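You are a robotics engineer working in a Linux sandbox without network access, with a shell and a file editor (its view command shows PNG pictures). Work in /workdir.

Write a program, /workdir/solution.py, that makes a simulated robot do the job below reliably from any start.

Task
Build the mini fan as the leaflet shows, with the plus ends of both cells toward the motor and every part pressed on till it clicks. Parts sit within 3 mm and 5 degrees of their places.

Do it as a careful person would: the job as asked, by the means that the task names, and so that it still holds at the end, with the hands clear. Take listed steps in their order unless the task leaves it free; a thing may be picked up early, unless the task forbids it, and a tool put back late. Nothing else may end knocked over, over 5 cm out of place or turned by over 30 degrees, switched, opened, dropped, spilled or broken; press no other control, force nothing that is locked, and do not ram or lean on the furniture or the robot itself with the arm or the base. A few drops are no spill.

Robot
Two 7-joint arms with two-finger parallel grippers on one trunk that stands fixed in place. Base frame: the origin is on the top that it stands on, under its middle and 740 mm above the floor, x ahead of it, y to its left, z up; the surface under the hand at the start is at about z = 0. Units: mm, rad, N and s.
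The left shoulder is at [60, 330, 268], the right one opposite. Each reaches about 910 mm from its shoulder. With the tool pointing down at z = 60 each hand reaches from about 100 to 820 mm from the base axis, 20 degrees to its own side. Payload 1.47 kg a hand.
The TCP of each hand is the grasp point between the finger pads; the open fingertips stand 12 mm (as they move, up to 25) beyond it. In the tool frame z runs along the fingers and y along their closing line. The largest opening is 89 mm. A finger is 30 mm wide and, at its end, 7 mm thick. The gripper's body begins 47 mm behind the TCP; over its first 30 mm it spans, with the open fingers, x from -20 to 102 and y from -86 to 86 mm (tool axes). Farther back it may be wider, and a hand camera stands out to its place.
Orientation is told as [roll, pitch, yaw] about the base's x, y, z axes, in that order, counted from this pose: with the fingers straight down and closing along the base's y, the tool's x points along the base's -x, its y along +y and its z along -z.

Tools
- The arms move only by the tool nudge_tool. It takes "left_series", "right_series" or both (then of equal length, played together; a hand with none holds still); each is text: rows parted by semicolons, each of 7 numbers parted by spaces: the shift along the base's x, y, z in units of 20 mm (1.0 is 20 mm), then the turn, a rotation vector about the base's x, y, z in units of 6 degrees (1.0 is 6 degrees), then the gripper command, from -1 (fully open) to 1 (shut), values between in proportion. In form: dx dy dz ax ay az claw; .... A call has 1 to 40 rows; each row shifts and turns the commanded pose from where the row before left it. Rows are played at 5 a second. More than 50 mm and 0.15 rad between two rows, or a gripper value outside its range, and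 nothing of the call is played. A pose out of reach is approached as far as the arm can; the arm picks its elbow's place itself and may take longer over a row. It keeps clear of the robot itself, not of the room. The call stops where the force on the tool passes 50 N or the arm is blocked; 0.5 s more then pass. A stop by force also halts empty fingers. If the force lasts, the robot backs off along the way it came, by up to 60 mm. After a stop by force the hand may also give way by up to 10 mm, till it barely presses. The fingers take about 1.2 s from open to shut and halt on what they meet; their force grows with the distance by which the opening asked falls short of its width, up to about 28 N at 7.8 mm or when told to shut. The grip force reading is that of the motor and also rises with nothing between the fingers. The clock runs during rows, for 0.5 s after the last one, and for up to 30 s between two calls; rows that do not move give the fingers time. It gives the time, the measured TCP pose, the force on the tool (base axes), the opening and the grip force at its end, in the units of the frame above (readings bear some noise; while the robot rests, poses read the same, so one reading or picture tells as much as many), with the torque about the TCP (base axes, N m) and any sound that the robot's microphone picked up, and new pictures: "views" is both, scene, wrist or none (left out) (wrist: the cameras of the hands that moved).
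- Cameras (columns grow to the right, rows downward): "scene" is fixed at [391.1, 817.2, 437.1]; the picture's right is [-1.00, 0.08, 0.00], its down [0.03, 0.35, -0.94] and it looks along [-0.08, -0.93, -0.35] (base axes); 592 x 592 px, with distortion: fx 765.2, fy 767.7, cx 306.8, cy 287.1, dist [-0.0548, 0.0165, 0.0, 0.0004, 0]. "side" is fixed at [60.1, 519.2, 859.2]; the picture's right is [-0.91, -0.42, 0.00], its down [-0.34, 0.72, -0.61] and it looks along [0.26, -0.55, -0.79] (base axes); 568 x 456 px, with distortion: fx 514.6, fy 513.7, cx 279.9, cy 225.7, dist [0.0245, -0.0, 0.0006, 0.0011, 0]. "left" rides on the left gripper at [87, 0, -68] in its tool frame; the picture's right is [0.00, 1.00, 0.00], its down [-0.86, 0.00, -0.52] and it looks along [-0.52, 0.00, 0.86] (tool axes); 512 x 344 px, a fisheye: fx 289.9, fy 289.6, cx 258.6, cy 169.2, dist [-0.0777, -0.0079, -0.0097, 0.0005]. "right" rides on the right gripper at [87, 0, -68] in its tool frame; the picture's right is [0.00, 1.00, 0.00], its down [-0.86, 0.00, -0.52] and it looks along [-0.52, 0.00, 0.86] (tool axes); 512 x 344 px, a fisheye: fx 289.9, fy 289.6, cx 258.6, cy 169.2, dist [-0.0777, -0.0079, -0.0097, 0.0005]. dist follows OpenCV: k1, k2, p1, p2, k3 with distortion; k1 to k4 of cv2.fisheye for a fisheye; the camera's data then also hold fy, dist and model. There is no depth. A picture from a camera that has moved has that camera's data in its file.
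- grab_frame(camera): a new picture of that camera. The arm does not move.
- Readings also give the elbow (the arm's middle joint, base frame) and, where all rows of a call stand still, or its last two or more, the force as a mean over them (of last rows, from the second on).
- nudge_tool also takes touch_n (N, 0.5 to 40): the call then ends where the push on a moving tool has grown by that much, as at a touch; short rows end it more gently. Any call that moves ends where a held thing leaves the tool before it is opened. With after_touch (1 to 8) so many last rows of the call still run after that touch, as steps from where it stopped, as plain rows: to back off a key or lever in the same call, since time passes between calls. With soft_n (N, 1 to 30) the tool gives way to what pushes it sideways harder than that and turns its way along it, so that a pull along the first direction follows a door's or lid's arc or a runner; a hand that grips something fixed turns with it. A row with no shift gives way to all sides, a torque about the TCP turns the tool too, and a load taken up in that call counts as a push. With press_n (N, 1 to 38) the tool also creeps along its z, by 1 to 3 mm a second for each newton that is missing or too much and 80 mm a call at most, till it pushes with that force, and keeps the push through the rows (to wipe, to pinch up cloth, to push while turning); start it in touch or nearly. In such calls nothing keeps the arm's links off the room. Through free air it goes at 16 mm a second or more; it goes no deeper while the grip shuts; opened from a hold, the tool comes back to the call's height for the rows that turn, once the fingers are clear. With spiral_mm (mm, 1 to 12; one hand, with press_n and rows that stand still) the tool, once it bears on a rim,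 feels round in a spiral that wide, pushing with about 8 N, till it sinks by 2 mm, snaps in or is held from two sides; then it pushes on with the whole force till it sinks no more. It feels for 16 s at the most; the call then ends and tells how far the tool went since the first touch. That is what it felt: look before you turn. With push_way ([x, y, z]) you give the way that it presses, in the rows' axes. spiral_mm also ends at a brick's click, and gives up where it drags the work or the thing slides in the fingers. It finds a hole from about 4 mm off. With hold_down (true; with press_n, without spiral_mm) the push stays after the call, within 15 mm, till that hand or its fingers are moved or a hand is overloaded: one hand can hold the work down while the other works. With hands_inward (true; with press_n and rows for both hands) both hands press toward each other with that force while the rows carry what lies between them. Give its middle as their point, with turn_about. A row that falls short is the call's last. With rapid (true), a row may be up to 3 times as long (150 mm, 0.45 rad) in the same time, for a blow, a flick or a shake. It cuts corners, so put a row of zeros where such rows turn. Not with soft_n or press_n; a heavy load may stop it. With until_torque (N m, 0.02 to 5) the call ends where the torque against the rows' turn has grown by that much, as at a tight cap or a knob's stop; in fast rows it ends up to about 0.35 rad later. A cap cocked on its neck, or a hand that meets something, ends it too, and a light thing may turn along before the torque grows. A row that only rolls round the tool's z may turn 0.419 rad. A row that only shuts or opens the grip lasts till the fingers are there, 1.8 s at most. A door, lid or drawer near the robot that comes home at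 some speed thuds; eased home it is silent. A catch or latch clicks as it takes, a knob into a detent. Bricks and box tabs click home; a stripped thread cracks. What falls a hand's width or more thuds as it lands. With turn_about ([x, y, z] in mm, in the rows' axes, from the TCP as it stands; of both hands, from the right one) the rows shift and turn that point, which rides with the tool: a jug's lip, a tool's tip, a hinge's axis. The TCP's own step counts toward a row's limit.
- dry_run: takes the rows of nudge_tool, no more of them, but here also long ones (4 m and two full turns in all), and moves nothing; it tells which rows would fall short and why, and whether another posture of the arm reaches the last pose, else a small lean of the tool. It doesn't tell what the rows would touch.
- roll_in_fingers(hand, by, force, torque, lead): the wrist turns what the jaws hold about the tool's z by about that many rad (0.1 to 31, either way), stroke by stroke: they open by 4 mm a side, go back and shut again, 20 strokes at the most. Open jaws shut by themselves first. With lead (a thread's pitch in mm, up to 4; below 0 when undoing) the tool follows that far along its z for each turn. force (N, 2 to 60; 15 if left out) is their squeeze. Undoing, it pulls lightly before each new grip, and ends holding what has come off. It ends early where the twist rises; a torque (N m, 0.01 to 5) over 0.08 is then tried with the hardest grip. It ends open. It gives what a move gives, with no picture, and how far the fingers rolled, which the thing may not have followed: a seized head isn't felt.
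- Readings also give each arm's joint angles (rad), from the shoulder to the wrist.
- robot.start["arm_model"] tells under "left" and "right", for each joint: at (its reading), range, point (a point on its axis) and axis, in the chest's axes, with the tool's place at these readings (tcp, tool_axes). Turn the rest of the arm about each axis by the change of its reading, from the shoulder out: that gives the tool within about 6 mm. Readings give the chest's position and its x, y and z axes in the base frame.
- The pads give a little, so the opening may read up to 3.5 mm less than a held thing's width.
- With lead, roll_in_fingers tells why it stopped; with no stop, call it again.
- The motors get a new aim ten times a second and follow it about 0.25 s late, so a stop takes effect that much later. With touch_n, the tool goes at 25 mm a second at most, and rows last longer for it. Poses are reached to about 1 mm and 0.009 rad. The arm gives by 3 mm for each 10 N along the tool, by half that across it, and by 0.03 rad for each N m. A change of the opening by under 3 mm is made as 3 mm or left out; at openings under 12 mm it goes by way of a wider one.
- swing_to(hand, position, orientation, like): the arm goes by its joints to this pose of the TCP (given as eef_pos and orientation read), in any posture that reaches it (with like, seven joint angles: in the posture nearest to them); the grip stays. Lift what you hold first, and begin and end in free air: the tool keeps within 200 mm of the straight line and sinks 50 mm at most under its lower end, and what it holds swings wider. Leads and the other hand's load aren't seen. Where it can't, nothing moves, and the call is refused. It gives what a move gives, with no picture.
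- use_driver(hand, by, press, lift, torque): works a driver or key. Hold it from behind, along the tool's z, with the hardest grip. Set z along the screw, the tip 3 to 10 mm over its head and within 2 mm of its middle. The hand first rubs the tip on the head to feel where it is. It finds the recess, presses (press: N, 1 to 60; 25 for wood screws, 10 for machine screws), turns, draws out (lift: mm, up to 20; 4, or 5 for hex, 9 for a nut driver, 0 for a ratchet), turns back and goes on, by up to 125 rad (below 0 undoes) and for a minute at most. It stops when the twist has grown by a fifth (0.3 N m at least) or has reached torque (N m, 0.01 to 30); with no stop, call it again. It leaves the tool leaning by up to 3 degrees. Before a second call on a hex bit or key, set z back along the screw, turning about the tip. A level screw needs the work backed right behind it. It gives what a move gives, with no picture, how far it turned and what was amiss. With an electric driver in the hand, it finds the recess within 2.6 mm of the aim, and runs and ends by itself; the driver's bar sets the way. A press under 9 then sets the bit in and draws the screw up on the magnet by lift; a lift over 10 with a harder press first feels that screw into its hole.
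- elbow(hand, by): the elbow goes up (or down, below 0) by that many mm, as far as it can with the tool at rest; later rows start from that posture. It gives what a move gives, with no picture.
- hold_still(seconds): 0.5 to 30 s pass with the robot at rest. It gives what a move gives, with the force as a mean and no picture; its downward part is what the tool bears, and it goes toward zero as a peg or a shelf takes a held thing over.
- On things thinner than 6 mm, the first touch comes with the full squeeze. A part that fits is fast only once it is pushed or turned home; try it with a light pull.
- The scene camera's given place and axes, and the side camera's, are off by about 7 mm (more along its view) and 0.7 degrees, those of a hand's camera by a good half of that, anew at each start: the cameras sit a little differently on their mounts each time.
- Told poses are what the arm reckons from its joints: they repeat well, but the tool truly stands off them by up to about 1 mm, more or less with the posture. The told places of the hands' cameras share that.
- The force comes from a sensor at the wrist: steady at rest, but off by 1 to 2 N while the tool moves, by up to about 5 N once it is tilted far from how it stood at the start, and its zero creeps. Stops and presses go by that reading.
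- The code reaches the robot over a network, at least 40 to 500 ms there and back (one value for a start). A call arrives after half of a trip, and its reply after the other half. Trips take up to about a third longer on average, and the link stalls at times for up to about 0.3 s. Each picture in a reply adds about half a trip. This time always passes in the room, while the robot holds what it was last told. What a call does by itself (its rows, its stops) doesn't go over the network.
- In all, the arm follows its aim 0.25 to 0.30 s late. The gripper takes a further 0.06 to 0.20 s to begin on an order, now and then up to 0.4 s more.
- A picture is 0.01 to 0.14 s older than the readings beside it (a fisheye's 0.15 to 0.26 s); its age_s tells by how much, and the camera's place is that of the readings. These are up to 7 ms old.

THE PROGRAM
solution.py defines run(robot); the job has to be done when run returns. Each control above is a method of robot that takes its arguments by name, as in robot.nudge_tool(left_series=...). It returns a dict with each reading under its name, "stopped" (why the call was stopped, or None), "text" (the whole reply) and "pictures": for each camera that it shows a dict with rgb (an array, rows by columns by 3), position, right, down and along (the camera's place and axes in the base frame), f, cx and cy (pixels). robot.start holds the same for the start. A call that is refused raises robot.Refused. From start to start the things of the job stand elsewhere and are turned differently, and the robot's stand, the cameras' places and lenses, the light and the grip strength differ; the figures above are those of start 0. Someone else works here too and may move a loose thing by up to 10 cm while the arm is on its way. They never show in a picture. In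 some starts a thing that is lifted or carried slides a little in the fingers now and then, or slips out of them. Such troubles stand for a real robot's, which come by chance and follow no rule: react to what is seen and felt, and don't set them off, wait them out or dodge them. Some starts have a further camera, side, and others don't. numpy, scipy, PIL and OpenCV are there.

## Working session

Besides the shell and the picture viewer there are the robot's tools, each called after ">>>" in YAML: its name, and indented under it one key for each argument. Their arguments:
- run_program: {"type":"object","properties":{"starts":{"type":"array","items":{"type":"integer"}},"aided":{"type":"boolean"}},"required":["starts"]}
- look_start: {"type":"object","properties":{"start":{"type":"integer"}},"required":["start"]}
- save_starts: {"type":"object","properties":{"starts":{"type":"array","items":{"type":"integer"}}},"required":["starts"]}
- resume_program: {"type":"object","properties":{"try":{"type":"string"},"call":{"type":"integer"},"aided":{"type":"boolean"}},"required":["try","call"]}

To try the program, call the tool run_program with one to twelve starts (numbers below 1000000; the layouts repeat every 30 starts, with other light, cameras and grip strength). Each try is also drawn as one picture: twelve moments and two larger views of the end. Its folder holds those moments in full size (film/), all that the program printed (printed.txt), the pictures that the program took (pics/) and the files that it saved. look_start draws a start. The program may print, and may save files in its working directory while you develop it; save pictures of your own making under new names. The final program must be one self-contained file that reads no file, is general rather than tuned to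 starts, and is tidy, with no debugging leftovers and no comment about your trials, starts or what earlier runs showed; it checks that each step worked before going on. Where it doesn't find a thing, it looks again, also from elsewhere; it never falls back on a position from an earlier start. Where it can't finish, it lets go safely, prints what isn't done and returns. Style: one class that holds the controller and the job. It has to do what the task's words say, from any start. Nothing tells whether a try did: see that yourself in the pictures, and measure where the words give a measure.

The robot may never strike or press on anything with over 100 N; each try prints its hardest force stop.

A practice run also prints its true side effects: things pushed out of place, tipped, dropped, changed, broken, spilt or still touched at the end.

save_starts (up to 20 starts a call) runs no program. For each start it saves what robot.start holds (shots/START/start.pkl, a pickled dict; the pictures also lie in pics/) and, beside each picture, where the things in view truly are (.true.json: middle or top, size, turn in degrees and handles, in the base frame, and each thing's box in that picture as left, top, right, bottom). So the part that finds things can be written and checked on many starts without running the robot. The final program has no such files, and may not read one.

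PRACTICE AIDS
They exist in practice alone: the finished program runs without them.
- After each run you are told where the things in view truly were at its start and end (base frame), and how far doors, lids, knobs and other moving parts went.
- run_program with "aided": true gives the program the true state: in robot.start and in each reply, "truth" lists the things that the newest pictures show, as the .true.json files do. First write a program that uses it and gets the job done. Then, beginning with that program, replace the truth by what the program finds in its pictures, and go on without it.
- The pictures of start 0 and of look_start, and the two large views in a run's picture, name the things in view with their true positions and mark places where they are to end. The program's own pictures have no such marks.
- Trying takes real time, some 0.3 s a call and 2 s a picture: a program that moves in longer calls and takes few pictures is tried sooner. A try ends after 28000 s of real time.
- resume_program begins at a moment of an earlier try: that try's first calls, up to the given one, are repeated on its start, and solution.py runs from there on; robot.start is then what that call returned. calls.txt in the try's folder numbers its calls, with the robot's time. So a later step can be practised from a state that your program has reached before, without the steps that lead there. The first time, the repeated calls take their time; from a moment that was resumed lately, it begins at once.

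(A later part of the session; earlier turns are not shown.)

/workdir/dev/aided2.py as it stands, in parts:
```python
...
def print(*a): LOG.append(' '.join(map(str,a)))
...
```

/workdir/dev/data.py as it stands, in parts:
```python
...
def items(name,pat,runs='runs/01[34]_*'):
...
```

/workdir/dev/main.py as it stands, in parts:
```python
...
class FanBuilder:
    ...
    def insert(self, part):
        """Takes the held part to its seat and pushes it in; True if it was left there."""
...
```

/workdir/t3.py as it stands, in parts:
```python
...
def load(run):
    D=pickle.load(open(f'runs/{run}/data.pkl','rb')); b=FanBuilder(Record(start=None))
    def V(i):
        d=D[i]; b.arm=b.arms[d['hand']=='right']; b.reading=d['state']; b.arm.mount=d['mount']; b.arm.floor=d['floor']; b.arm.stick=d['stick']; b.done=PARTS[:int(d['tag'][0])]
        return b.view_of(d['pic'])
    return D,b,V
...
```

View /workdir/runs/036_start105/film.png

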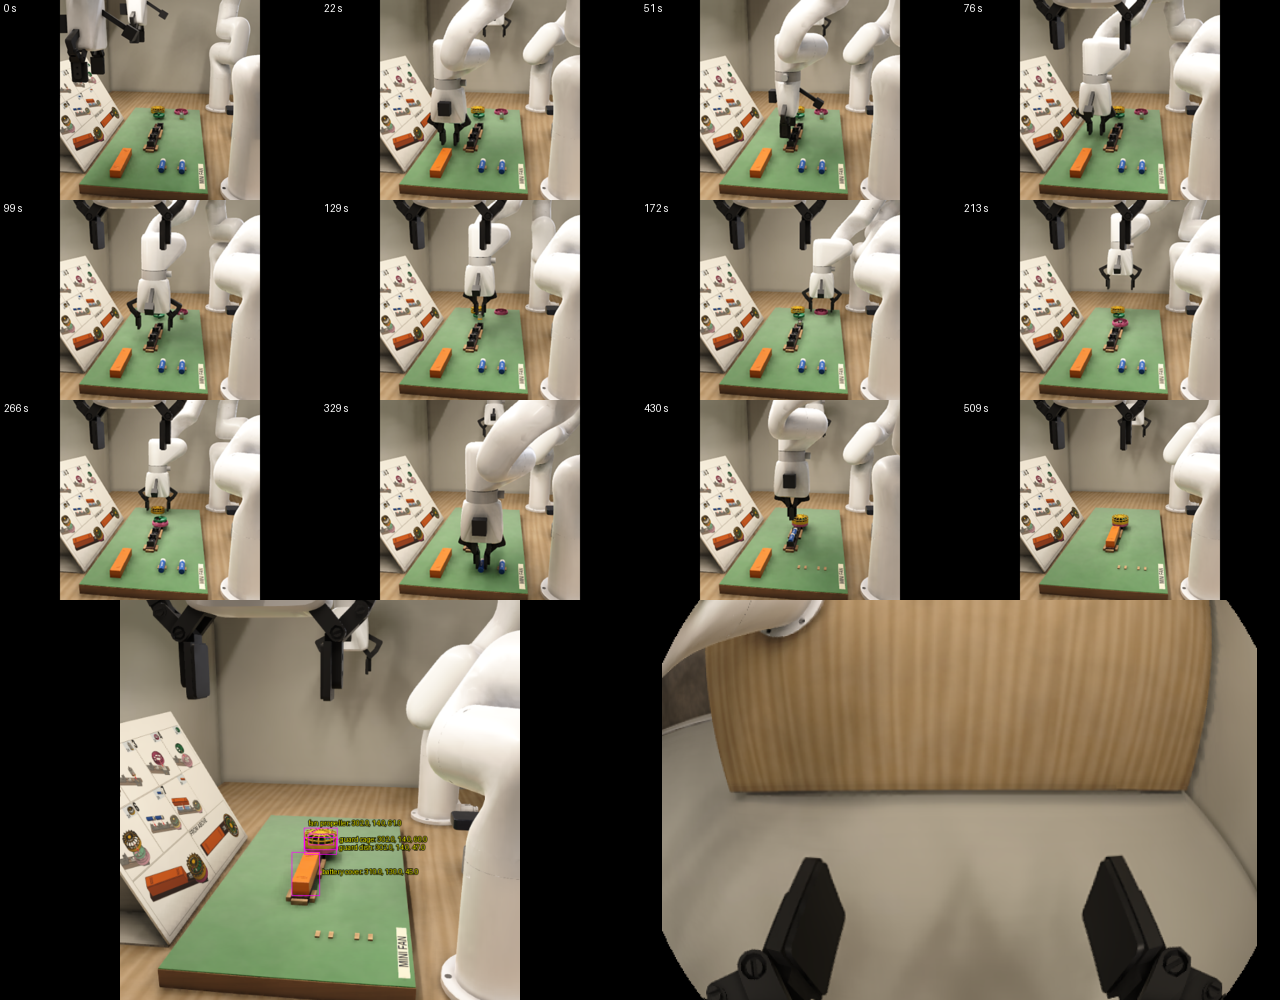

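```bash
cd /workdir && ls runs/036_start105 runs/036_start105/film; ls runs/036_start105/pics | wc -l; head -c 1200 runs/036_start105/calls.txt; echo; for d in runs/036_start1*; do echo "$d: $(grep -ciE 'thud' $d/calls.txt) thud, $(grep -ciE 'left the|slip|lost' $d/calls.txt) lost, pics $(ls $d/pics/*.png | wc -l)"; done
```

```text
runs/036_start105:
calls.txt
film
film.png
pics
printed.txt
solution.py

runs/036_start105/film:
00_0s.png
01_22s.png
02_51s.png
03_76s.png
04_99s.png
05_129s.png
06_172s.png
07_213s.png
08_266s.png
09_329s.png
10_430s.png
11_509s.png
130
1 1.4 s nudge_tool
2 4.3 s swing_to
3 5.6 s nudge_tool
4 7.7 s swing_to
5 10.2 s swing_to
6 11.0 s nudge_tool
7 12.1 s hold_still
8 12.2 s grab_frame
9 14.7 s swing_to
10 16.4 s nudge_tool
11 18.0 s nudge_tool
12 20.5 s nudge_tool
13 21.3 s nudge_tool
14 22.1 s nudge_tool
15 23.0 s nudge_tool
16 23.8 s nudge_tool
17 24.7 s nudge_tool
18 25.5 s nudge_tool
19 26.3 s nudge_tool
20 27.2 s nudge_tool
21 28.0 s nudge_tool
22 29.9 s nudge_tool
23 31.5 s nudge_tool
24 33.0 s nudge_tool
25 34.0 s hold_still
26 34.1 s grab_frame
27 38.0 s nudge_tool
28 39.0 s hold_still
29 39.1 s grab_frame
30 40.7 s nudge_tool
31 41.8 s hold_still
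32 41.9 s grab_frame
33 45.8 s nudge_tool
34 46.9 s hold_still
35 47.0 s grab_frame
36 50.8 s nudge_tool
37 51.9 s hold_still
38 52.0 s grab_frame
39 53.6 s nudge_tool
40 54.7 s hold_still
41 54.8 s grab_frame
42 56.3 s nudge_tool
43 58.3 s nudge_tool
44 60.7 s swing_to
45 63.4 s swing_to
46 64.2 s nudge_tool
47 65.3 s hold_still
48 65.4 s grab_frame
49 68.3 s swing_to
50 70.0 s nudge_tool
51 71.6 s nudge_tool
52 74.0 s nudge_tool
53 74.9 s nudge_tool
54 75.7 s nudge_tool
55 76.5 s nudge_tool
56 77.4 s nudge_tool
57 78.2 s nudge_tool
58 79.1 s nudge_tool
59 79.9 s
runs/036_start100: 0 thud, 0 lost, pics 68
runs/036_start101: 0 thud, 0 lost, pics 63
runs/036_start102: 0 thud, 0 lost, pics 63
runs/036_start103: 0 thud, 0 lost, pics 69
runs/036_start104: 0 thud, 0 lost, pics 66
runs/036_start105: 0 thud, 0 lost, pics 65
runs/036_start106: 0 thud, 0 lost, pics 70
runs/036_start107: 0 thud, 0 lost, pics 69
runs/036_start108: 0 thud, 0 lost, pics 71
runs/036_start109: 0 thud, 0 lost, pics 67
runs/036_start110: 0 thud, 0 lost, pics 66
runs/036_start111: 0 thud, 0 lost, pics 65
```

```bash
cd /workdir && ls runs/036_start101/pics | head -12; cat > dev/seq.py <<'EOF'
import sys, glob, json, os
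import numpy as np
for d in sorted(glob.glob(f'runs/{sys.argv[1]}_start*')):
    out=[]
    for f in sorted(glob.glob(d+'/pics/*.json')):
        if 'true' in f: continue
        j=json.load(open(f))
        p=j.get('position')
        n=os.path.basename(f)[:-5]
        out.append((n,p))
    print(d, len(out))
    print('  '+' '.join(f"{n.split('_')[0].lstrip('0')}{n.split('_')[1][0]}:{p[0]:.0f},{p[1]:.0f},{p[2]:.0f}" for n,p in out[14:]))
EOF
python dev/seq.py 036 | head -6
```

```text
000_left.json
000_left.png
000_right.json
000_right.png
000_scene.json
000_scene.png
000_side.json
000_side.png
010_left.json
010_left.png
034_left.json
034_left.png
runs/036_start100 68
  90r:432,30,140 94r:359,97,140 98r:288,30,140 101r:328,30,183 106r:281,-164,213 109r:280,-106,168 116r:279,-107,135 120r:279,-107,135 124r:351,1,170 149r:360,53,198 154r:295,-238,213 157r:286,-182,168 163r:183,-60,368 166r:274,-145,213 169r:247,-102,169 177r:245,-103,117 181r:245,-103,117 185r:353,2,164 197r:352,-2,141 216r:360,53,199 220r:372,-160,213 223r:370,-103,168 229r:370,-102,128 232r:370,-102,128 236r:350,1,167 259r:358,54,198 263r:387,-238,213 266r:384,-183,168 272r:385,-182,117 275r:385,-182,117 279r:352,2,169 303r:359,54,198 310l:184,60,368 316l:360,-75,198 320l:277,151,213 323l:265,99,168 328l:265,91,122 332l:265,91,122 336l:360,-87,156 363l:361,-74,197 383l:361,-75,198 388l:316,157,213 391l:317,99,168 396l:316,91,121 399l:316,91,122 403l:360,-30,157 426l:361,-44,198 446l:361,-43,198 450l:423,121,212 454l:421,95,169 459l:421,92,125 462l:421,92,125 466l:358,-59,160 492l:362,-58,199
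runs/036_start101 63
  93r:433,79,140 97r:361,146,138 101r:289,79,140 104r:329,79,183 109r:280,-113,213 112r:282,-58,168 118r:279,-59,135 122r:279,-59,136 126r:353,50,170 158r:361,101,198 162r:289,-188,213 166r:286,-132,168 171r:285,-134,116 175r:285,-134,116 179r:352,50,162 189r:351,49,137 207r:360,102,197 211r:372,-109,213 214r:369,-54,168 220r:370,-54,128 223r:370,-54,128 228r:353,50,166 251r:361,102,198 256r:385,-187,213 259r:386,-135,168 265r:386,-134,117 269r:386,-134,117 273r:353,51,169 295r:361,102,198 303l:183,61,368 308l:359,-21,198 313l:291,205,212 316l:274,149,168 321l:263,145,121 324l:263,145,122 329l:358,-35,156 356l:358,-22,198 360l:315,210,213 364l:314,152,167 371l:313,145,121 374l:313,145,121 378l:358,21,156 404l:358,9,197 408l:420,172,212 411l:420,149,168 418l:419,145,124 421l:419,145,124 426l:358,-6,159 460l:360,-7,197
runs/036_start102 63
  87r:432,79,140 91r:361,146,140 95r:290,80,141 98r:330,79,183 103r:281,-113,214 106r:282,-57,167 112r:282,-58,135 115r:282,-58,135 120r:354,51,170 146r:361,102,199 150r:289,-187,213 154r:286,-132,168 161r:285,-132,117 165r:285,-132,117 169r:353,51,163 179r:353,51,136 195r:360,103,198 200r:374,-110,213 203r:372,-53,168 209r:371,-54,128 212r:371,-54,128 216r:351,50,166 239r:360,102,198 243r:387,-185,214 247r:386,-134,168 254r:387,-133,116 257r:387,-133,116 262r:352,50,169 282r:359,103,198 290l:184,59,368 295l:360,-25,198 299l:292,204,213 302l:273,146,168 308l:263,141,121 311l:263,141,121 315l:358,-37,156 342l:359,-24,199 346l:315,206,214 349l:314,150,167 357l:314,142,122 360l:314,142,122 364l:358,18,156 389l:358,6,198 393l:422,168,213 396l:419,146,168 402l:418,142,124 405l:418,142,124 409l:358,-10,159 436l:359,-10,198Exception ignored on flushing sys.stdout:
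BrokenPipeError: [Errno 32] Broken pipe
```

```bash
cd /workdir && python dev/seq.py 036 | sed -n '7,24p' | cut -c1-1500
```

```text
runs/036_start103 69
  87r:382,79,140 91r:311,145,140 95r:238,79,140 98r:278,79,183 103r:247,-100,213 106r:230,-58,168 114r:230,-59,134 118r:230,-59,134 122r:302,50,169 146r:309,103,198 151r:283,-171,213 154r:260,-119,168 161r:235,-134,117 164r:235,-133,117 169r:302,51,163 184r:302,51,137 202r:310,102,198 206r:321,-109,213 209r:321,-54,168 217r:320,-53,128 220r:320,-53,128 224r:302,51,167 244r:310,102,198 248r:334,-185,213 252r:336,-134,168 257r:336,-134,117 260r:336,-134,117 265r:302,51,168 285r:309,104,197 293l:182,61,368 298l:307,-20,199 302l:291,208,213 305l:274,149,169 313l:262,145,122 316l:263,145,123 320l:309,-34,157 345l:309,-20,198 349l:289,195,213 352l:262,125,168 359l:213,146,122 363l:214,146,121 367l:309,24,156 390l:308,11,199 410l:308,11,199 414l:369,174,214 417l:368,150,168 424l:368,146,124 427l:368,146,124 434l:182,60,368 437l:368,175,213 440l:368,149,168 448l:369,146,125 451l:369,146,125 455l:309,-4,160 481l:309,-5,198
runs/036_start104 66
  88r:431,79,138 92r:359,146,139 96r:289,79,140 99r:328,79,183 104r:281,-112,213 107r:280,-58,167 115r:280,-58,134 119r:280,-58,135 123r:352,51,169 149r:360,101,198 154r:287,-185,213 157r:285,-133,168 163r:284,-133,116 166r:284,-133,116 171r:353,51,161 183r:354,48,140 201r:360,102,198 206r:373,-108,213 209r:370,-53,168 214r:369,-53,128 218r:369,-53,128 222r:351,50,166 244r:359,102,197 248r:386,-186,213 251r:386,-133,167 257r:384,-134,116 260r:384,-134,116 264r:352,50,168 287r:360,103,197 294l:185,60,368 300l:363,-22,198 304l:293,208,213 307l:276,149,169 315l:268,144,122 318l:267,144,122 322l:363,-35,156 350l:362,-23,197 371l:364,-22,198 375l:293,205,213 380l:184,60,368 383l:318,209,213 386l:318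,152,168 394l:317,143,122 397l:317,143,122 401l:363,20,156 425l:363,9,198 429l:425,172,214 432l:424,148,168 438l:424,143,124 441l:423,143,124 445l:362,-8,158 472l:364,-7,198
runs/036_start105 65
  88r:380,129,140 92r:309,195,140 96r:237,129,141 99r:278,130,182 104r:231,-62,213 107r:231,-8,169 113r:230,-8,135 116r:230,-8,135 121r:303,101,170 153r:309,152,197 158r:261,-122,214 161r:235,-83,168 167r:234,-84,117 170r:234,-84,118 175r:302,101,163 187r:292,98,141 206r:310,153,198 211r:321,-58,212 214r:320,-4,169 219r:319,-3,128 223r:320,-3,128 227r:301,101,166 251r:310,152,198 255r:336,-134,213 258r:334,-84,169 265r:335,-84,116 268r:335,-84,116 272r:302,100,168 292r:309,152,198 299l:184,61,368 305l:312,30,198 309l:295,267,213 312l:292,199,168 317l:267,196,122 321l:267,196,122 325l:311,17,157 353l:312,29,199 374l:312,30,198 379l:295,265,213 382l:288,184,167 387l:225,196,121 390l:225,196,122 394l:312,74,157 419l:312,60,198 441l:313,59,198 446l:371,220,213 449l:373,200,168 455l:371,195,124 458l:371,195,124 462l:311,45,158 495l:313,46,198
runs/036_start106 70
  88r:431,79,140 92r:359,146,140 96r:288,80,140 99r:328,79,183 104r:280,-110,213 107r:281,-57,168 113r:280,-57,135 116r:280,-57,135 121r:352,52,169 153r:360,103,198 158r:287,-184,214 161r:285,-132,168 167r:284,-132,117 170r:284,-133,117 175r:350,52,163 189r:350,52,137 207r:360,102,199 211r:372,-107,213 214r:370,-54,169 221r:370,-53,128 224r:370,-53,128 228r:352,52,166 253r:360,104,198 257r:386,-184,213 261r:385,-132,168 266r:384,-132,117 269r:384,-132,117 274r:351,52,169 295r:360,104,198 303l:185,61,368 308l:363,-21,198 312l:314,213,214 315l:318,153,168 321l:318,145,121 324l:318,145,122 328l:362,-31,157 357l:363,-20,198 378l:362,-20,199 382l:292,206,213 385l:276,150,169 390l:267,146,121 393l:267,146,121 398l:362,23,156 425l:363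,10,198 446l:362,10,198 450l:423,174,213 453l:422,149,168 460l:423,145,125 464l:422,145,124 472l:184,61,368 475l:413,111,213 478l:412,86,168 483l:413,82,124 487l:413,82,124 491l:362,-5,159 517l:363,-5,198
runs/036_start107 69
  87r:432,80,141 91r:359,147,140 95r:288,80,140 98r:328,79,183 103r:281,-112,213 106r:280,-56,167 112r:280,-57,136 116r:280,-57,136 120r:352,52,170 147r:359,103,198 152r:288,-186,213 155r:284,-132,169 161r:285,-132,117 164r:285,-133,117 169r:352,52,163 184r:351,52,137 202r:359,103,198 207r:373,-108,213 210r:370,-53,168 216r:371,-52,128 219r:371,-52,128 223r:352,52,166 247r:359,103,198 251r:387,-186,213 255r:386,-133,168 260r:386,-132,116 263r:386,-132,116 268r:352,52,168 289r:360,104,197 297l:185,61,368 302l:362,-22,198 306l:294,206,213 309l:276,150,169 316l:267,144,122 319l:267,144,122 323l:362,-34,156 352l:362,-22,198 356l:318,210,213 359l:318,153,168 365l:317,145,122 369l:317,145,122 376l:185,60,368 379l:318,211,212 382l:317,153,169 390l:319,145,121 393l:319,145,121 397l:360,20,156 422l:362,8,197 426l:425,173,213 430l:423,149,168 437l:423,144,124 440l:423,144,124 444l:362,-6,159 456l:362,-6,160 489l:362,-5,199
runs/036_start108 71
  92r:433,79,140 96r:360,147,140 100r:289,80,140 103r:330,80,183 108r:280,-113,213 111r:281,-58,169 118r:280,-58,135 122r:280,-58,135 126r:352,51,170 159r:361,103,197 164r:288,-188,213 167r:286,-133,168 173r:286,-132,117 176r:286,-132,117 180r:353,51,163 193r:353,51,138 210r:359,103,198 215r:372,-111,213 218r:371,-53,168 226r:372,-52,128 229r:371,-53,127 233r:352,51,165 258r:359,103,198 262r:385,-188,213 266r:387,-133,168 271r:387,-133,117 274r:387,-133,117 279r:352,50,170 300r:360,103,198 308l:183,59,368 313l:360,-24,198 317l:291,203,213 320l:274,146,168 327l:263,142,122 330l:264,142,122 334l:359,-38,156 362l:359,-25,198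 385l:359,-25,198 389l:291,202,213 394l:183,59,368 397l:314,208,213 401l:314,149,167 406l:314,141,121 409l:314,141,121 413l:359,19,157 439l:360,6,197 461l:360,6,198 465l:421,170,213 469l:420,145,168 475l:419,142,124 481l:182,59,368 484l:414,75,213 487l:413,52,168 493l:412,48,124 496l:411,47,124 500l:359,-9,159 526l:359,-9,198
runs/036_start109 67
  88r:432,79,140 92r:360,145,140 96r:288,78,140 99r:329,78,182 104r:280,-114,213 107r:280,-57,169 114r:280,-58,135 117r:280,-58,135 122r:353,50,170 154r:361,102,198 159r:288,-188,213 162r:285,-133,168 168r:285,-134,117 171r:285,-134,117 176r:352,50,164 186r:352,48,139 204r:360,101,198 209r:372,-109,213 212r:370,-53,168 217r:370,-54,128 221r:370,-54,128 225r:352,51,166 248r:360,103,198 252r:386,-187,213 255r:385,-134,169 260r:385,-134,116 264r:386,-134,116 268r:351,51,168 290r:359,102,198 298l:183,61,368 303l:359,-21,197 308l:315,210,212 311l:314,154,168 318l:314,146,120 321l:313,146,120 326l:360,-33,154 353l:359,-21,197 375l:360,-21,197 380l:314,208,212 385l:184,61,368 388l:291,204,212 391l:274,150,166 398l:264,146,121 402l:264,146,121 406l:360,22,156 434l:360,11,197 454l:359,10,198 458l:419,171,212 461l:420,149,168 466l:420,145,124 469l:419,145,124 474l:360,-6,159 505l:360,-4,197
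runs/036_start110 66
  89r:432,80,140 93r:360,147,140 97r:288,81,140 100r:328,80,183 105r:281,-110,213 108r:281,-57,168 114r:281,-57,135 117r:281,-57,135 122r:352,52,168 152r:360,104,197 157r:288,-185,213 160r:286,-132,168 168r:285,-132,116 171r:286,-132,117 176r:351,51,162 189r:352,51,137 209r:359,103,198 232r:360,104,199 237r:373,-106,214 240r:371,-53,168 247r:370,-53,129 251r:370,-53,129 255r:352,51,166 275r:361,104,197 280r:386,-183,213 283r:386,-134,168 288r:386,-133,116 291r:386,-132,116 296r:352,51,168 318r:360,104,198 326l:185,59,367 331l:362,-24,198 335l:293,208,213 338l:274,147,168 346l:266,141,121 349l:266,141,121 353l:360,-37,156 379l:362,-25,198 399l:362,-24,198 404l:318,206,213 407l:318,149,168 413l:317,140,121 416l:317,140,121 420l:361,17,156 449l:361,6,198 468l:362,6,198 473l:423,169,212 476l:423,146,168 483l:421,141,124 486l:422,142,124 490l:360,-9,159 524l:361,-10,197
runs/036_start111 65
  91r:433,180,141 95r:360,246,141 99r:289,179,140 102r:328,180,184 107r:283,-14,214 110r:282,43,169 118r:282,42,135 122r:282,42,135 126r:352,151,170 156r:360,202,199 160r:287,-89,213 163r:287,-33,170 171r:286,-33,119 175r:285,-33,118 179r:350,150,164 191r:351,151,139 210r:359,202,199 214r:374,-9,214 218r:371,47,169 225r:372,46,129 228r:371,46,129 233r:352,149,167 255r:361,203,198 260r:387,-87,213 263r:387,-34,169 271r:387,-34,118 274r:387,-34,118 278r:352,149,170 298r:360,203,198 306l:182,60,367 311l:360,78,198 316l:284,315,213 319l:293,252,168 326l:263,244,121 330l:264,244,122 334l:360,64,157 358l:359,77,198 362l:282,317,213 368l:183,60,368 371l:315,312,214 374l:316,251,168 379l:314,244,122 382l:314,244,122 387l:360,120,157 413l:359,108,198 417l:423,273,213 420l:422,248,168 427l:419,243,124 431l:419,243,124 435l:359,92,159 467l:360,92,198
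```

```bash
cd /workdir && cat > dev/sheet.py <<'EOF'
import sys, glob, cv2, numpy as np
def sheet(items, cols, out, size=(384,258)):
    ims=[]
    for label,f in items:
        im=cv2.resize(cv2.imread(f),size,interpolation=cv2.INTER_AREA)
        cv2.putText(im,label,(4,16),0,0.55,(0,0,0),3); cv2.putText(im,label,(4,16),0,0.55,(255,255,255),1)
        ims.append(im)
    while len(ims)%cols: ims.append(ims[0]*0)
    cv2.imwrite(out,np.vstack([np.hstack(ims[i:i+cols]) for i in range(0,len(ims),cols)]))
def pic(run,start,n):
    return (f'{start}/{n}', glob.glob(f'runs/{run}_start{start}/pics/{n:03d}_*.png')[0])
EOF
python - <<'EOF'
import sys; sys.path.insert(0,'dev')
from sheet import *
pol={100:446,101:404,102:389,103:410,104:425,105:441,106:446,107:422,108:461,109:454,110:468,111:413}
sheet([pic('036',s,n) for s,n in pol.items()],4,'m1.png')
ev=[(100,154),(100,157),(100,163),(100,169),(103,424),(103,427),(103,434),(103,440),(106,460),(106,464),(106,472),(106,478),(107,365),(107,369),(107,376),(107,382),(108,469),(108,475),(108,481),(108,487)]
sheet([pic('036',s,n) for s,n in ev],4,'m2.png')
EOF
```

```text
(no output)
```

View /workdir/m1.png

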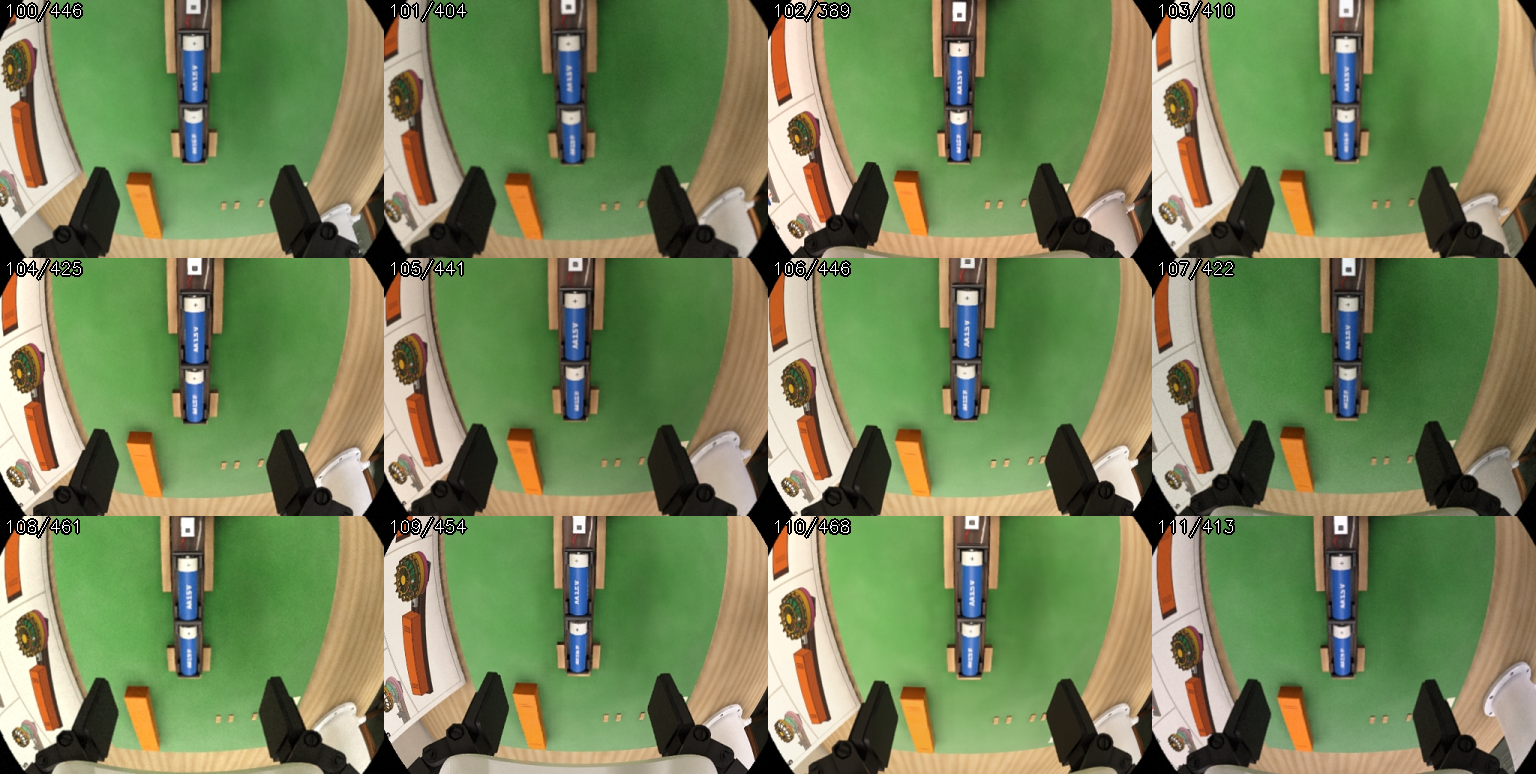

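View /workdir/m2.png

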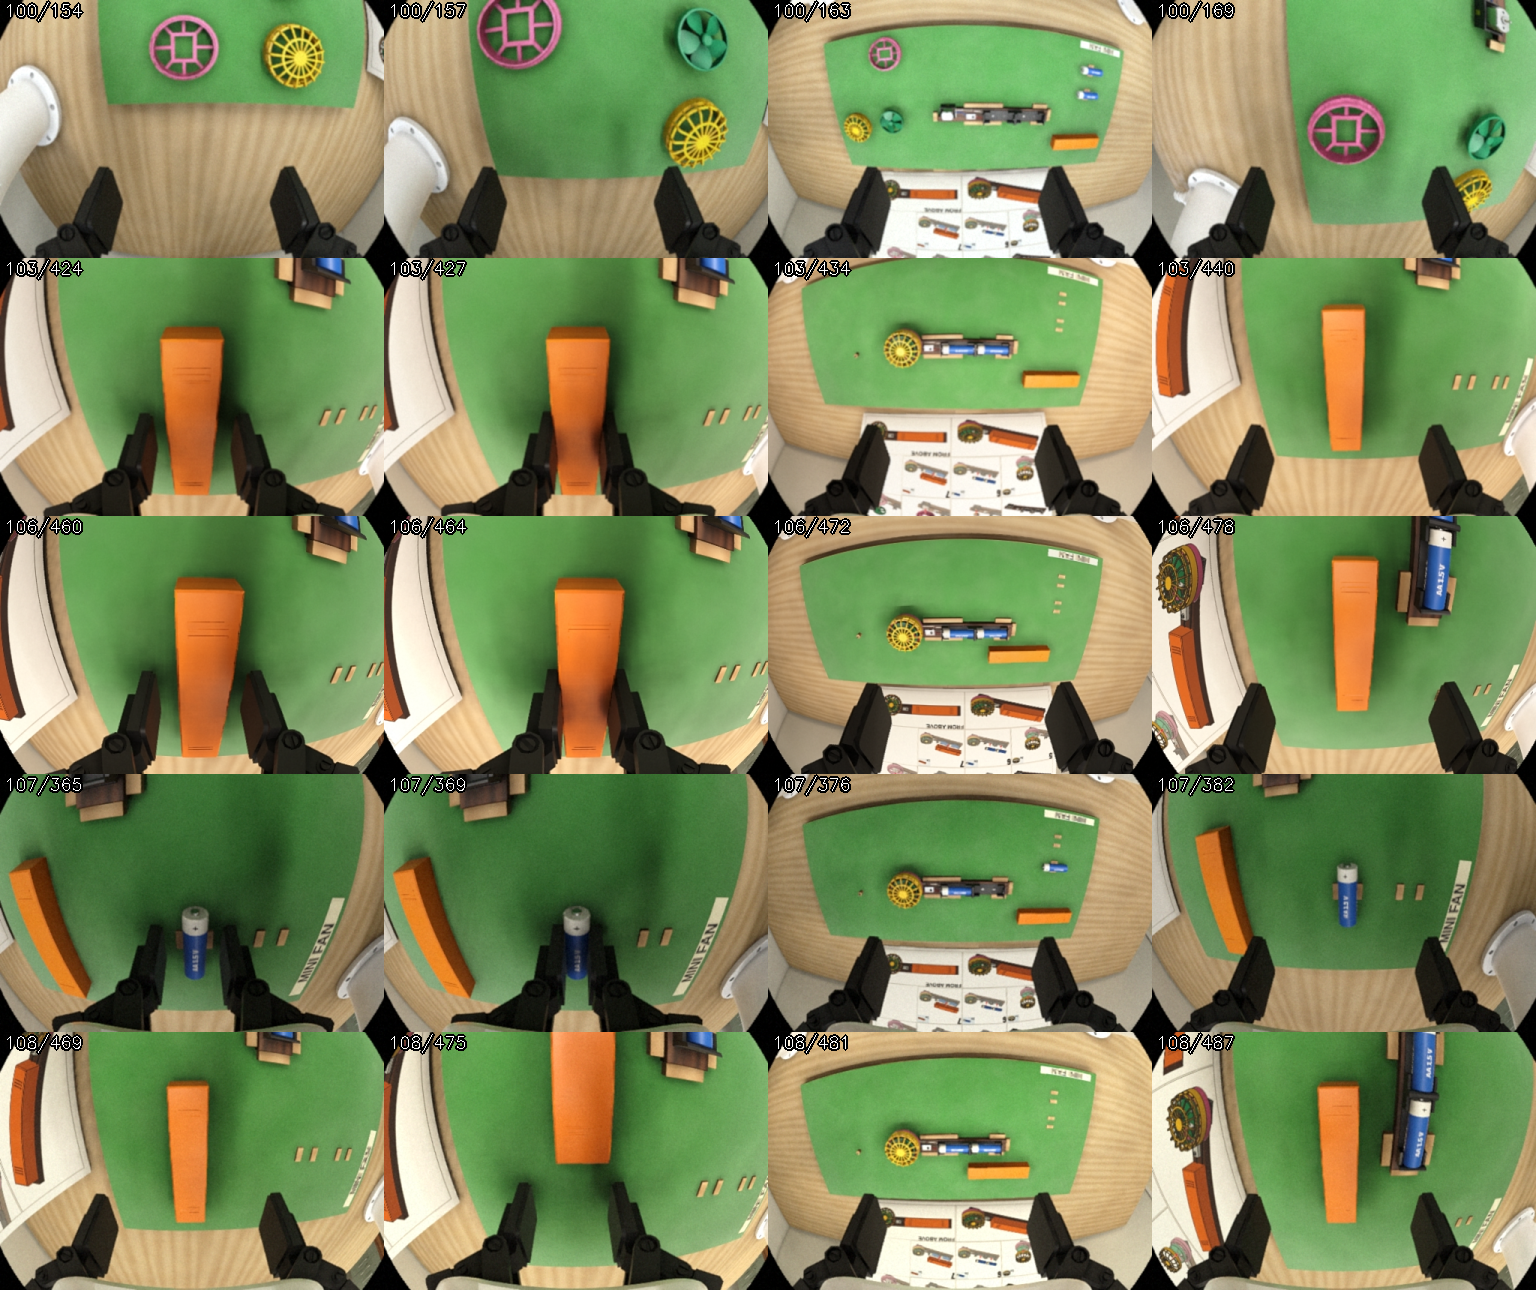

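>>> run_program:
  starts: [112,113,114,115,116,117,118,119,120,121,122,123]

```text
start 112: the program ran to its end; ended at 655 s after 477 calls; force stops 0; side effects: none; picture: runs/037_start112/film.png
truly, at the start (base frame, mm): fan motor middle [280.0, -145.0, 42.0], turned -90.0 degrees; guard dish middle [285.0, -220.0, 31.0], turned -90.0 degrees; fan propeller middle [370.0, -140.0, 41.0], turned -90.0 degrees; guard cage middle [385.0, -220.0, 36.0], turned -90.0 degrees; blue cell middle [265.0, 230.0, 32.0], turned -90.0 degrees; blue cell middle [315.0, 230.0, 32.0], turned -90.0 degrees; battery cover middle [420.0, 230.0, 35.0], turned -90.0 degrees; fan stick middle [357.0, 45.0, 38.0], turned -90.0 degrees; mini fan board middle [350.0, 25.0, 21.0], turned -90.0 degrees; mini fan leaflet middle [623.0, 43.0, 133.0], turned -93.0 degrees
truly, at the end (base frame, mm): fan motor middle [352.0, -36.0, 45.0], turned -91.0 degrees; guard dish middle [352.0, -36.0, 47.0], turned -90.0 degrees; fan propeller middle [352.0, -36.0, 61.0], turned -91.0 degrees; guard cage middle [352.0, -36.0, 60.0], turned -90.0 degrees; blue cell middle [360.0, 108.0, 45.0], turned -91.0 degrees; blue cell middle [360.0, 52.0, 44.0], turned -90.0 degrees; battery cover middle [360.0, 80.0, 45.0], turned -90.0 degrees
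The fan is built: all seven parts have clicked.

start 113: the program ran to its end; ended at 575 s after 490 calls; force stops 0; side effects: none; picture: runs/037_start113/film.png
truly, at the start (base frame, mm): fan motor middle [280.0, -145.0, 42.0], turned -90.0 degrees; guard dish middle [285.0, -220.0, 31.0], turned -90.0 degrees; fan propeller middle [370.0, -140.0, 41.0], turned -90.0 degrees; guard cage middle [385.0, -220.0, 36.0], turned -90.0 degrees; blue cell middle [265.0, 230.0, 32.0], turned -90.0 degrees; blue cell middle [315.0, 230.0, 32.0], turned -90.0 degrees; battery cover middle [420.0, 230.0, 35.0], turned -90.0 degrees; fan stick middle [357.0, 45.0, 38.0], turned -90.0 degrees; mini fan board middle [350.0, 25.0, 21.0], turned -90.0 degrees; mini fan leaflet middle [627.0, 57.0, 133.0], turned -92.0 degrees
truly, at the end (base frame, mm): fan motor middle [353.0, -37.0, 45.0], turned -89.0 degrees; guard dish middle [353.0, -37.0, 47.0], turned -90.0 degrees; fan propeller middle [353.0, -37.0, 61.0], turned -90.0 degrees; guard cage middle [353.0, -37.0, 60.0], turned -107.0 degrees; blue cell middle [361.0, 107.0, 44.0], turned -90.0 degrees; blue cell middle [361.0, 51.0, 45.0], turned -90.0 degrees; battery cover middle [361.0, 79.0, 45.0], turned -90.0 degrees
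The fan is built: all seven parts have clicked.

start 114: the program ran to its end; ended at 557 s after 414 calls; force stops 0; side effects: none; picture: runs/037_start114/film.png
truly, at the start (base frame, mm): fan motor middle [280.0, -45.0, 42.0], turned -90.0 degrees; guard dish middle [285.0, -120.0, 31.0], turned -90.0 degrees; fan propeller middle [370.0, -40.0, 41.0], turned -90.0 degrees; guard cage middle [385.0, -120.0, 36.0], turned -90.0 degrees; blue cell middle [265.0, 330.0, 32.0], turned -90.0 degrees; blue cell middle [315.0, 330.0, 32.0], turned -90.0 degrees; battery cover middle [420.0, 330.0, 35.0], turned -90.0 degrees; fan stick middle [357.0, 145.0, 38.0], turned -90.0 degrees; mini fan board middle [350.0, 125.0, 21.0], turned -90.0 degrees; mini fan leaflet middle [620.0, 146.0, 133.0], turned -87.0 degrees
truly, at the end (base frame, mm): fan motor middle [352.0, 64.0, 45.0], turned -90.0 degrees; guard dish middle [352.0, 64.0, 47.0], turned -90.0 degrees; fan propeller middle [352.0, 64.0, 61.0], turned -89.0 degrees; guard cage middle [352.0, 64.0, 60.0], turned -90.0 degrees; blue cell middle [360.0, 208.0, 44.0], turned -90.0 degrees; blue cell middle [359.0, 152.0, 44.0], turned -90.0 degrees; battery cover middle [360.0, 180.0, 45.0], turned -90.0 degrees
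The fan is built: all seven parts have clicked.

start 115: the program ran to its end; ended at 536 s after 482 calls; force stops 0; side effects: none; picture: runs/037_start115/film.png
truly, at the start (base frame, mm): fan motor middle [280.0, -245.0, 42.0], turned -90.0 degrees; guard dish middle [285.0, -320.0, 31.0], turned -90.0 degrees; fan propeller middle [370.0, -240.0, 41.0], turned -90.0 degrees; guard cage middle [385.0, -320.0, 36.0], turned -90.0 degrees; blue cell middle [265.0, 130.0, 32.0], turned -90.0 degrees; blue cell middle [315.0, 130.0, 32.0], turned -90.0 degrees; battery cover middle [420.0, 130.0, 35.0], turned -90.0 degrees; mini fan leaflet middle [617.0, -112.0, 133.0], turned -88.0 degrees; fan stick middle [358.0, -55.0, 38.0], turned -90.0 degrees; mini fan board middle [350.0, -75.0, 21.0], turned -90.0 degrees
truly, at the end (base frame, mm): fan motor middle [353.0, -136.0, 45.0], turned -90.0 degrees; guard dish middle [353.0, -136.0, 47.0], turned -90.0 degrees; fan propeller middle [353.0, -136.0, 61.0], turned -90.0 degrees; guard cage middle [353.0, -136.0, 60.0], turned -90.0 degrees; blue cell middle [360.0, 8.0, 45.0], turned -89.0 degrees; blue cell middle [360.0, -48.0, 45.0], turned -89.0 degrees; battery cover middle [360.0, -20.0, 45.0], turned -89.0 degrees
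The fan is built: all seven parts have clicked.

start 116: the program ran to its end; ended at 477 s after 423 calls; force stops 0; side effects: none; picture: runs/037_start116/film.png
truly, at the start (base frame, mm): fan motor middle [230.0, -145.0, 42.0], turned -90.0 degrees; guard dish middle [235.0, -220.0, 31.0], turned -90.0 degrees; fan propeller middle [320.0, -140.0, 41.0], turned -90.0 degrees; guard cage middle [335.0, -220.0, 36.0], turned -90.0 degrees; blue cell middle [215.0, 230.0, 32.0], turned -90.0 degrees; blue cell middle [265.0, 230.0, 32.0], turned -90.0 degrees; battery cover middle [370.0, 230.0, 35.0], turned -90.0 degrees; fan stick middle [307.0, 45.0, 38.0], turned -90.0 degrees; mini fan leaflet middle [581.0, 39.0, 133.0], turned -92.0 degrees; mini fan board middle [300.0, 25.0, 21.0], turned -90.0 degrees
truly, at the end (base frame, mm): fan motor middle [303.0, -36.0, 45.0], turned -89.0 degrees; guard dish middle [303.0, -36.0, 47.0], turned -90.0 degrees; fan propeller middle [303.0, -36.0, 61.0], turned -91.0 degrees; guard cage middle [303.0, -36.0, 60.0], turned -90.0 degrees; blue cell middle [310.0, 108.0, 45.0], turned -89.0 degrees; blue cell middle [310.0, 52.0, 45.0], turned -90.0 degrees; battery cover middle [310.0, 80.0, 45.0], turned -90.0 degrees
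The fan is built: all seven parts have clicked.

start 117: the program ran to its end; ended at 494 s after 428 calls; force stops 0; side effects: none; picture: runs/037_start117/film.png
truly, at the start (base frame, mm): fan motor middle [280.0, -145.0, 42.0], turned -90.0 degrees; guard dish middle [285.0, -220.0, 31.0], turned -90.0 degrees; fan propeller middle [370.0, -140.0, 41.0], turned -90.0 degrees; guard cage middle [385.0, -220.0, 36.0], turned -90.0 degrees; blue cell middle [265.0, 230.0, 32.0], turned -90.0 degrees; blue cell middle [315.0, 230.0, 32.0], turned -90.0 degrees; battery cover middle [420.0, 230.0, 35.0], turned -90.0 degrees; fan stick middle [357.0, 45.0, 38.0], turned -90.0 degrees; mini fan board middle [350.0, 25.0, 21.0], turned -90.0 degrees; mini fan leaflet middle [631.0, 6.0, 133.0], turned -89.0 degrees
truly, at the end (base frame, mm): fan motor middle [351.0, -36.0, 45.0], turned -91.0 degrees; guard dish middle [351.0, -36.0, 47.0], turned -90.0 degrees; fan propeller middle [351.0, -36.0, 61.0], turned -90.0 degrees; guard cage middle [351.0, -36.0, 60.0], turned -88.0 degrees; blue cell middle [360.0, 52.0, 44.0], turned -91.0 degrees; blue cell middle [360.0, 108.0, 44.0], turned -91.0 degrees; battery cover middle [360.0, 80.0, 45.0], turned -91.0 degrees
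The fan is built: all seven parts have clicked.

start 118: the program ran to its end; ended at 588 s after 463 calls; force stops 0; side effects: none; picture: runs/037_start118/film.png
truly, at the start (base frame, mm): fan motor middle [280.0, -95.0, 42.0], turned -90.0 degrees; guard dish middle [285.0, -170.0, 31.0], turned -90.0 degrees; fan propeller middle [370.0, -90.0, 41.0], turned -90.0 degrees; guard cage middle [385.0, -170.0, 36.0], turned -90.0 degrees; blue cell middle [265.0, 280.0, 32.0], turned -90.0 degrees; blue cell middle [315.0, 280.0, 32.0], turned -90.0 degrees; battery cover middle [420.0, 280.0, 35.0], turned -90.0 degrees; fan stick middle [357.0, 95.0, 38.0], turned -90.0 degrees; mini fan board middle [350.0, 75.0, 21.0], turned -90.0 degrees; mini fan leaflet middle [624.0, 93.0, 133.0], turned -89.0 degrees
truly, at the end (base frame, mm): fan motor middle [353.0, 14.0, 45.0], turned -89.0 degrees; guard dish middle [353.0, 14.0, 47.0], turned -90.0 degrees; fan propeller middle [353.0, 14.0, 61.0], turned -90.0 degrees; guard cage middle [353.0, 14.0, 60.0], turned -93.0 degrees; blue cell middle [361.0, 102.0, 45.0], turned -90.0 degrees; blue cell middle [360.0, 158.0, 45.0], turned -90.0 degrees; battery cover middle [360.0, 130.0, 45.0], turned -90.0 degrees
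The fan is built: all seven parts have clicked.

start 119: the program ran to its end; ended at 480 s after 409 calls; force stops 0; side effects: none; picture: runs/037_start119/film.png
truly, at the start (base frame, mm): fan motor middle [280.0, -145.0, 42.0], turned -90.0 degrees; guard dish middle [285.0, -220.0, 31.0], turned -90.0 degrees; fan propeller middle [370.0, -140.0, 41.0], turned -90.0 degrees; guard cage middle [385.0, -220.0, 36.0], turned -90.0 degrees; blue cell middle [265.0, 230.0, 32.0], turned -90.0 degrees; blue cell middle [315.0, 230.0, 32.0], turned -90.0 degrees; battery cover middle [420.0, 230.0, 35.0], turned -90.0 degrees; fan stick middle [357.0, 45.0, 38.0], turned -90.0 degrees; mini fan board middle [350.0, 25.0, 21.0], turned -90.0 degrees; mini fan leaflet middle [626.0, 49.0, 133.0], turned -88.0 degrees
truly, at the end (base frame, mm): fan motor middle [352.0, -36.0, 45.0], turned -90.0 degrees; guard dish middle [352.0, -36.0, 47.0], turned -90.0 degrees; fan propeller middle [352.0, -36.0, 61.0], turned -89.0 degrees; guard cage middle [352.0, -36.0, 60.0], turned -90.0 degrees; blue cell middle [360.0, 52.0, 44.0], turned -91.0 degrees; blue cell middle [360.0, 108.0, 45.0], turned -91.0 degrees; battery cover middle [360.0, 80.0, 45.0], turned -90.0 degrees
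The fan is built: all seven parts have clicked.

start 120: the program ran to its end; ended at 627 s after 453 calls; force stops 0; side effects: none; picture: runs/037_start120/film.png
truly, at the start (base frame, mm): fan motor middle [230.0, -145.0, 42.0], turned -90.0 degrees; guard dish middle [235.0, -220.0, 31.0], turned -90.0 degrees; fan propeller middle [320.0, -140.0, 41.0], turned -90.0 degrees; guard cage middle [335.0, -220.0, 36.0], turned -90.0 degrees; blue cell middle [215.0, 230.0, 32.0], turned -90.0 degrees; blue cell middle [265.0, 230.0, 32.0], turned -90.0 degrees; battery cover middle [370.0, 230.0, 35.0], turned -90.0 degrees; mini fan leaflet middle [580.0, -24.0, 133.0], turned -90.0 degrees; fan stick middle [307.0, 45.0, 38.0], turned -90.0 degrees; mini fan board middle [300.0, 25.0, 21.0], turned -90.0 degrees
truly, at the end (base frame, mm): fan motor middle [303.0, -36.0, 45.0], turned -90.0 degrees; guard dish middle [303.0, -36.0, 47.0], turned -90.0 degrees; fan propeller middle [303.0, -36.0, 61.0], turned -90.0 degrees; guard cage middle [303.0, -36.0, 60.0], turned -90.0 degrees; blue cell middle [310.0, 108.0, 45.0], turned -90.0 degrees; blue cell middle [310.0, 52.0, 45.0], turned -90.0 degrees; battery cover middle [310.0, 80.0, 45.0], turned -90.0 degrees
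The fan is built: all seven parts have clicked.

start 121: the program ran to its end; ended at 635 s after 409 calls; force stops 0; side effects: none; picture: runs/037_start121/film.png
truly, at the start (base frame, mm): fan motor middle [280.0, -145.0, 42.0], turned -90.0 degrees; guard dish middle [285.0, -220.0, 31.0], turned -90.0 degrees; fan propeller middle [370.0, -140.0, 41.0], turned -90.0 degrees; guard cage middle [385.0, -220.0, 36.0], turned -90.0 degrees; blue cell middle [265.0, 230.0, 32.0], turned -90.0 degrees; blue cell middle [315.0, 230.0, 32.0], turned -90.0 degrees; battery cover middle [420.0, 230.0, 35.0], turned -90.0 degrees; fan stick middle [357.0, 45.0, 38.0], turned -90.0 degrees; mini fan board middle [350.0, 25.0, 21.0], turned -90.0 degrees; mini fan leaflet middle [629.0, -9.0, 133.0], turned -90.0 degrees
truly, at the end (base frame, mm): fan motor middle [352.0, -36.0, 45.0], turned -90.0 degrees; guard dish middle [352.0, -36.0, 47.0], turned -90.0 degrees; fan propeller middle [352.0, -36.0, 61.0], turned -90.0 degrees; guard cage middle [352.0, -36.0, 60.0], turned -90.0 degrees; blue cell middle [361.0, 108.0, 45.0], turned -91.0 degrees; blue cell middle [360.0, 52.0, 44.0], turned -90.0 degrees; battery cover middle [360.0, 80.0, 45.0], turned -90.0 degrees
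The fan is built: all seven parts have clicked.

start 122: the program ran to its end; ended at 481 s after 430 calls; force stops 0; side effects: none; picture: runs/037_start122/film.png
truly, at the start (base frame, mm): fan motor middle [280.0, -145.0, 42.0], turned -90.0 degrees; guard dish middle [285.0, -220.0, 31.0], turned -90.0 degrees; fan propeller middle [370.0, -140.0, 41.0], turned -90.0 degrees; guard cage middle [385.0, -220.0, 36.0], turned -90.0 degrees; blue cell middle [265.0, 230.0, 32.0], turned -90.0 degrees; blue cell middle [315.0, 230.0, 32.0], turned -90.0 degrees; battery cover middle [420.0, 230.0, 35.0], turned -90.0 degrees; fan stick middle [357.0, 45.0, 38.0], turned -90.0 degrees; mini fan board middle [350.0, 25.0, 21.0], turned -90.0 degrees; mini fan leaflet middle [623.0, 23.0, 133.0], turned -87.0 degrees
truly, at the end (base frame, mm): fan motor middle [352.0, -38.0, 45.0], turned -91.0 degrees; guard dish middle [352.0, -38.0, 47.0], turned -90.0 degrees; fan propeller middle [352.0, -38.0, 61.0], turned -90.0 degrees; guard cage middle [352.0, -38.0, 60.0], turned -89.0 degrees; blue cell middle [360.0, 50.0, 44.0], turned -90.0 degrees; blue cell middle [360.0, 106.0, 44.0], turned -90.0 degrees; battery cover middle [360.0, 78.0, 45.0], turned -90.0 degrees
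The fan is built: all seven parts have clicked.

start 123: the program ran to its end; ended at 520 s after 469 calls; force stops 0; side effects: none; picture: runs/037_start123/film.png
truly, at the start (base frame, mm): fan motor middle [280.0, -45.0, 42.0], turned -90.0 degrees; guard dish middle [285.0, -120.0, 31.0], turned -90.0 degrees; fan propeller middle [370.0, -40.0, 41.0], turned -90.0 degrees; guard cage middle [385.0, -120.0, 36.0], turned -90.0 degrees; blue cell middle [265.0, 330.0, 32.0], turned -90.0 degrees; blue cell middle [315.0, 330.0, 32.0], turned -90.0 degrees; battery cover middle [420.0, 330.0, 35.0], turned -90.0 degrees; mini fan leaflet middle [626.0, 144.0, 133.0], turned -86.0 degrees; fan stick middle [357.0, 145.0, 38.0], turned -90.0 degrees; mini fan board middle [350.0, 125.0, 21.0], turned -90.0 degrees
truly, at the end (base frame, mm): fan motor middle [352.0, 63.0, 45.0], turned -90.0 degrees; guard dish middle [352.0, 63.0, 47.0], turned -90.0 degrees; fan propeller middle [352.0, 63.0, 61.0], turned -89.0 degrees; guard cage middle [352.0, 63.0, 60.0], turned -90.0 degrees; blue cell middle [360.0, 151.0, 44.0], turned -90.0 degrees; blue cell middle [360.0, 207.0, 45.0], turned -91.0 degrees; battery cover middle [360.0, 179.0, 45.0], turned -90.0 degrees
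The fan is built: all seven parts have clicked.
```

```bash
cd /workdir && python dev/seq.py 037 > seq37.txt; grep -A1 start113 seq37.txt | cut -c1-1500; grep -c . seq37.txt; grep runs/ seq37.txt
```

```text
runs/037_start113 77
  89r:432,79,140 93r:359,144,140 97r:289,80,140 100r:328,77,182 105r:282,-112,214 108r:282,-58,168 115r:282,-59,135 118r:283,-59,135 123r:352,48,169 150r:360,101,198 155r:288,-186,213 158r:285,-133,168 164r:284,-134,117 167r:284,-134,117 172r:352,50,162 184r:351,49,138 200r:361,101,198 205r:374,-107,213 208r:369,-55,168 213r:370,-54,128 217r:370,-54,128 221r:352,48,166 242r:360,102,197 246r:387,-186,213 249r:385,-135,168 257r:385,-134,116 260r:386,-134,117 269r:183,-60,368 272r:381,-138,213 275r:376,-86,168 283r:357,-103,135 286r:357,-103,135 290r:352,50,172 311r:361,102,198 318l:184,62,368 324l:360,-20,198 328l:292,208,213 331l:275,151,168 336l:264,148,122 339l:264,148,122 347l:183,61,368 350l:314,210,213 353l:315,154,168 359l:316,147,122 362l:315,146,121 366l:361,-34,156 392l:362,-20,197 412l:361,-21,197 416l:314,210,213 422l:184,62,368 425l:291,206,213 428l:274,150,168 433l:266,147,121 436l:266,147,121 440l:362,23,156 465l:361,11,198 486l:361,11,197 490l:422,172,213 494l:420,150,167 499l:420,147,124 502l:420,147,124 506l:361,-5,159 535l:361,-5,197
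24
runs/037_start112 68
runs/037_start113 77
runs/037_start114 65
runs/037_start115 74
runs/037_start116 64
runs/037_start117 68
runs/037_start118 71
runs/037_start119 63
runs/037_start120 67
runs/037_start121 64
runs/037_start122 64
runs/037_start123 68
```

```bash
cd /workdir && python - <<'EOF'
import sys; sys.path.insert(0,'dev')
from sheet import *
ev=[(113,257),(113,260),(113,272),(113,275),(113,283),(113,286),(113,290),(113,311),(119,0)]
ev=ev[:-1]
items=[pic('037',s,n) for s,n in ev]+[pic('036',101,295)]
sheet(items,3,'m1.png',(512,344))
EOF
```

```text
(no output)
```

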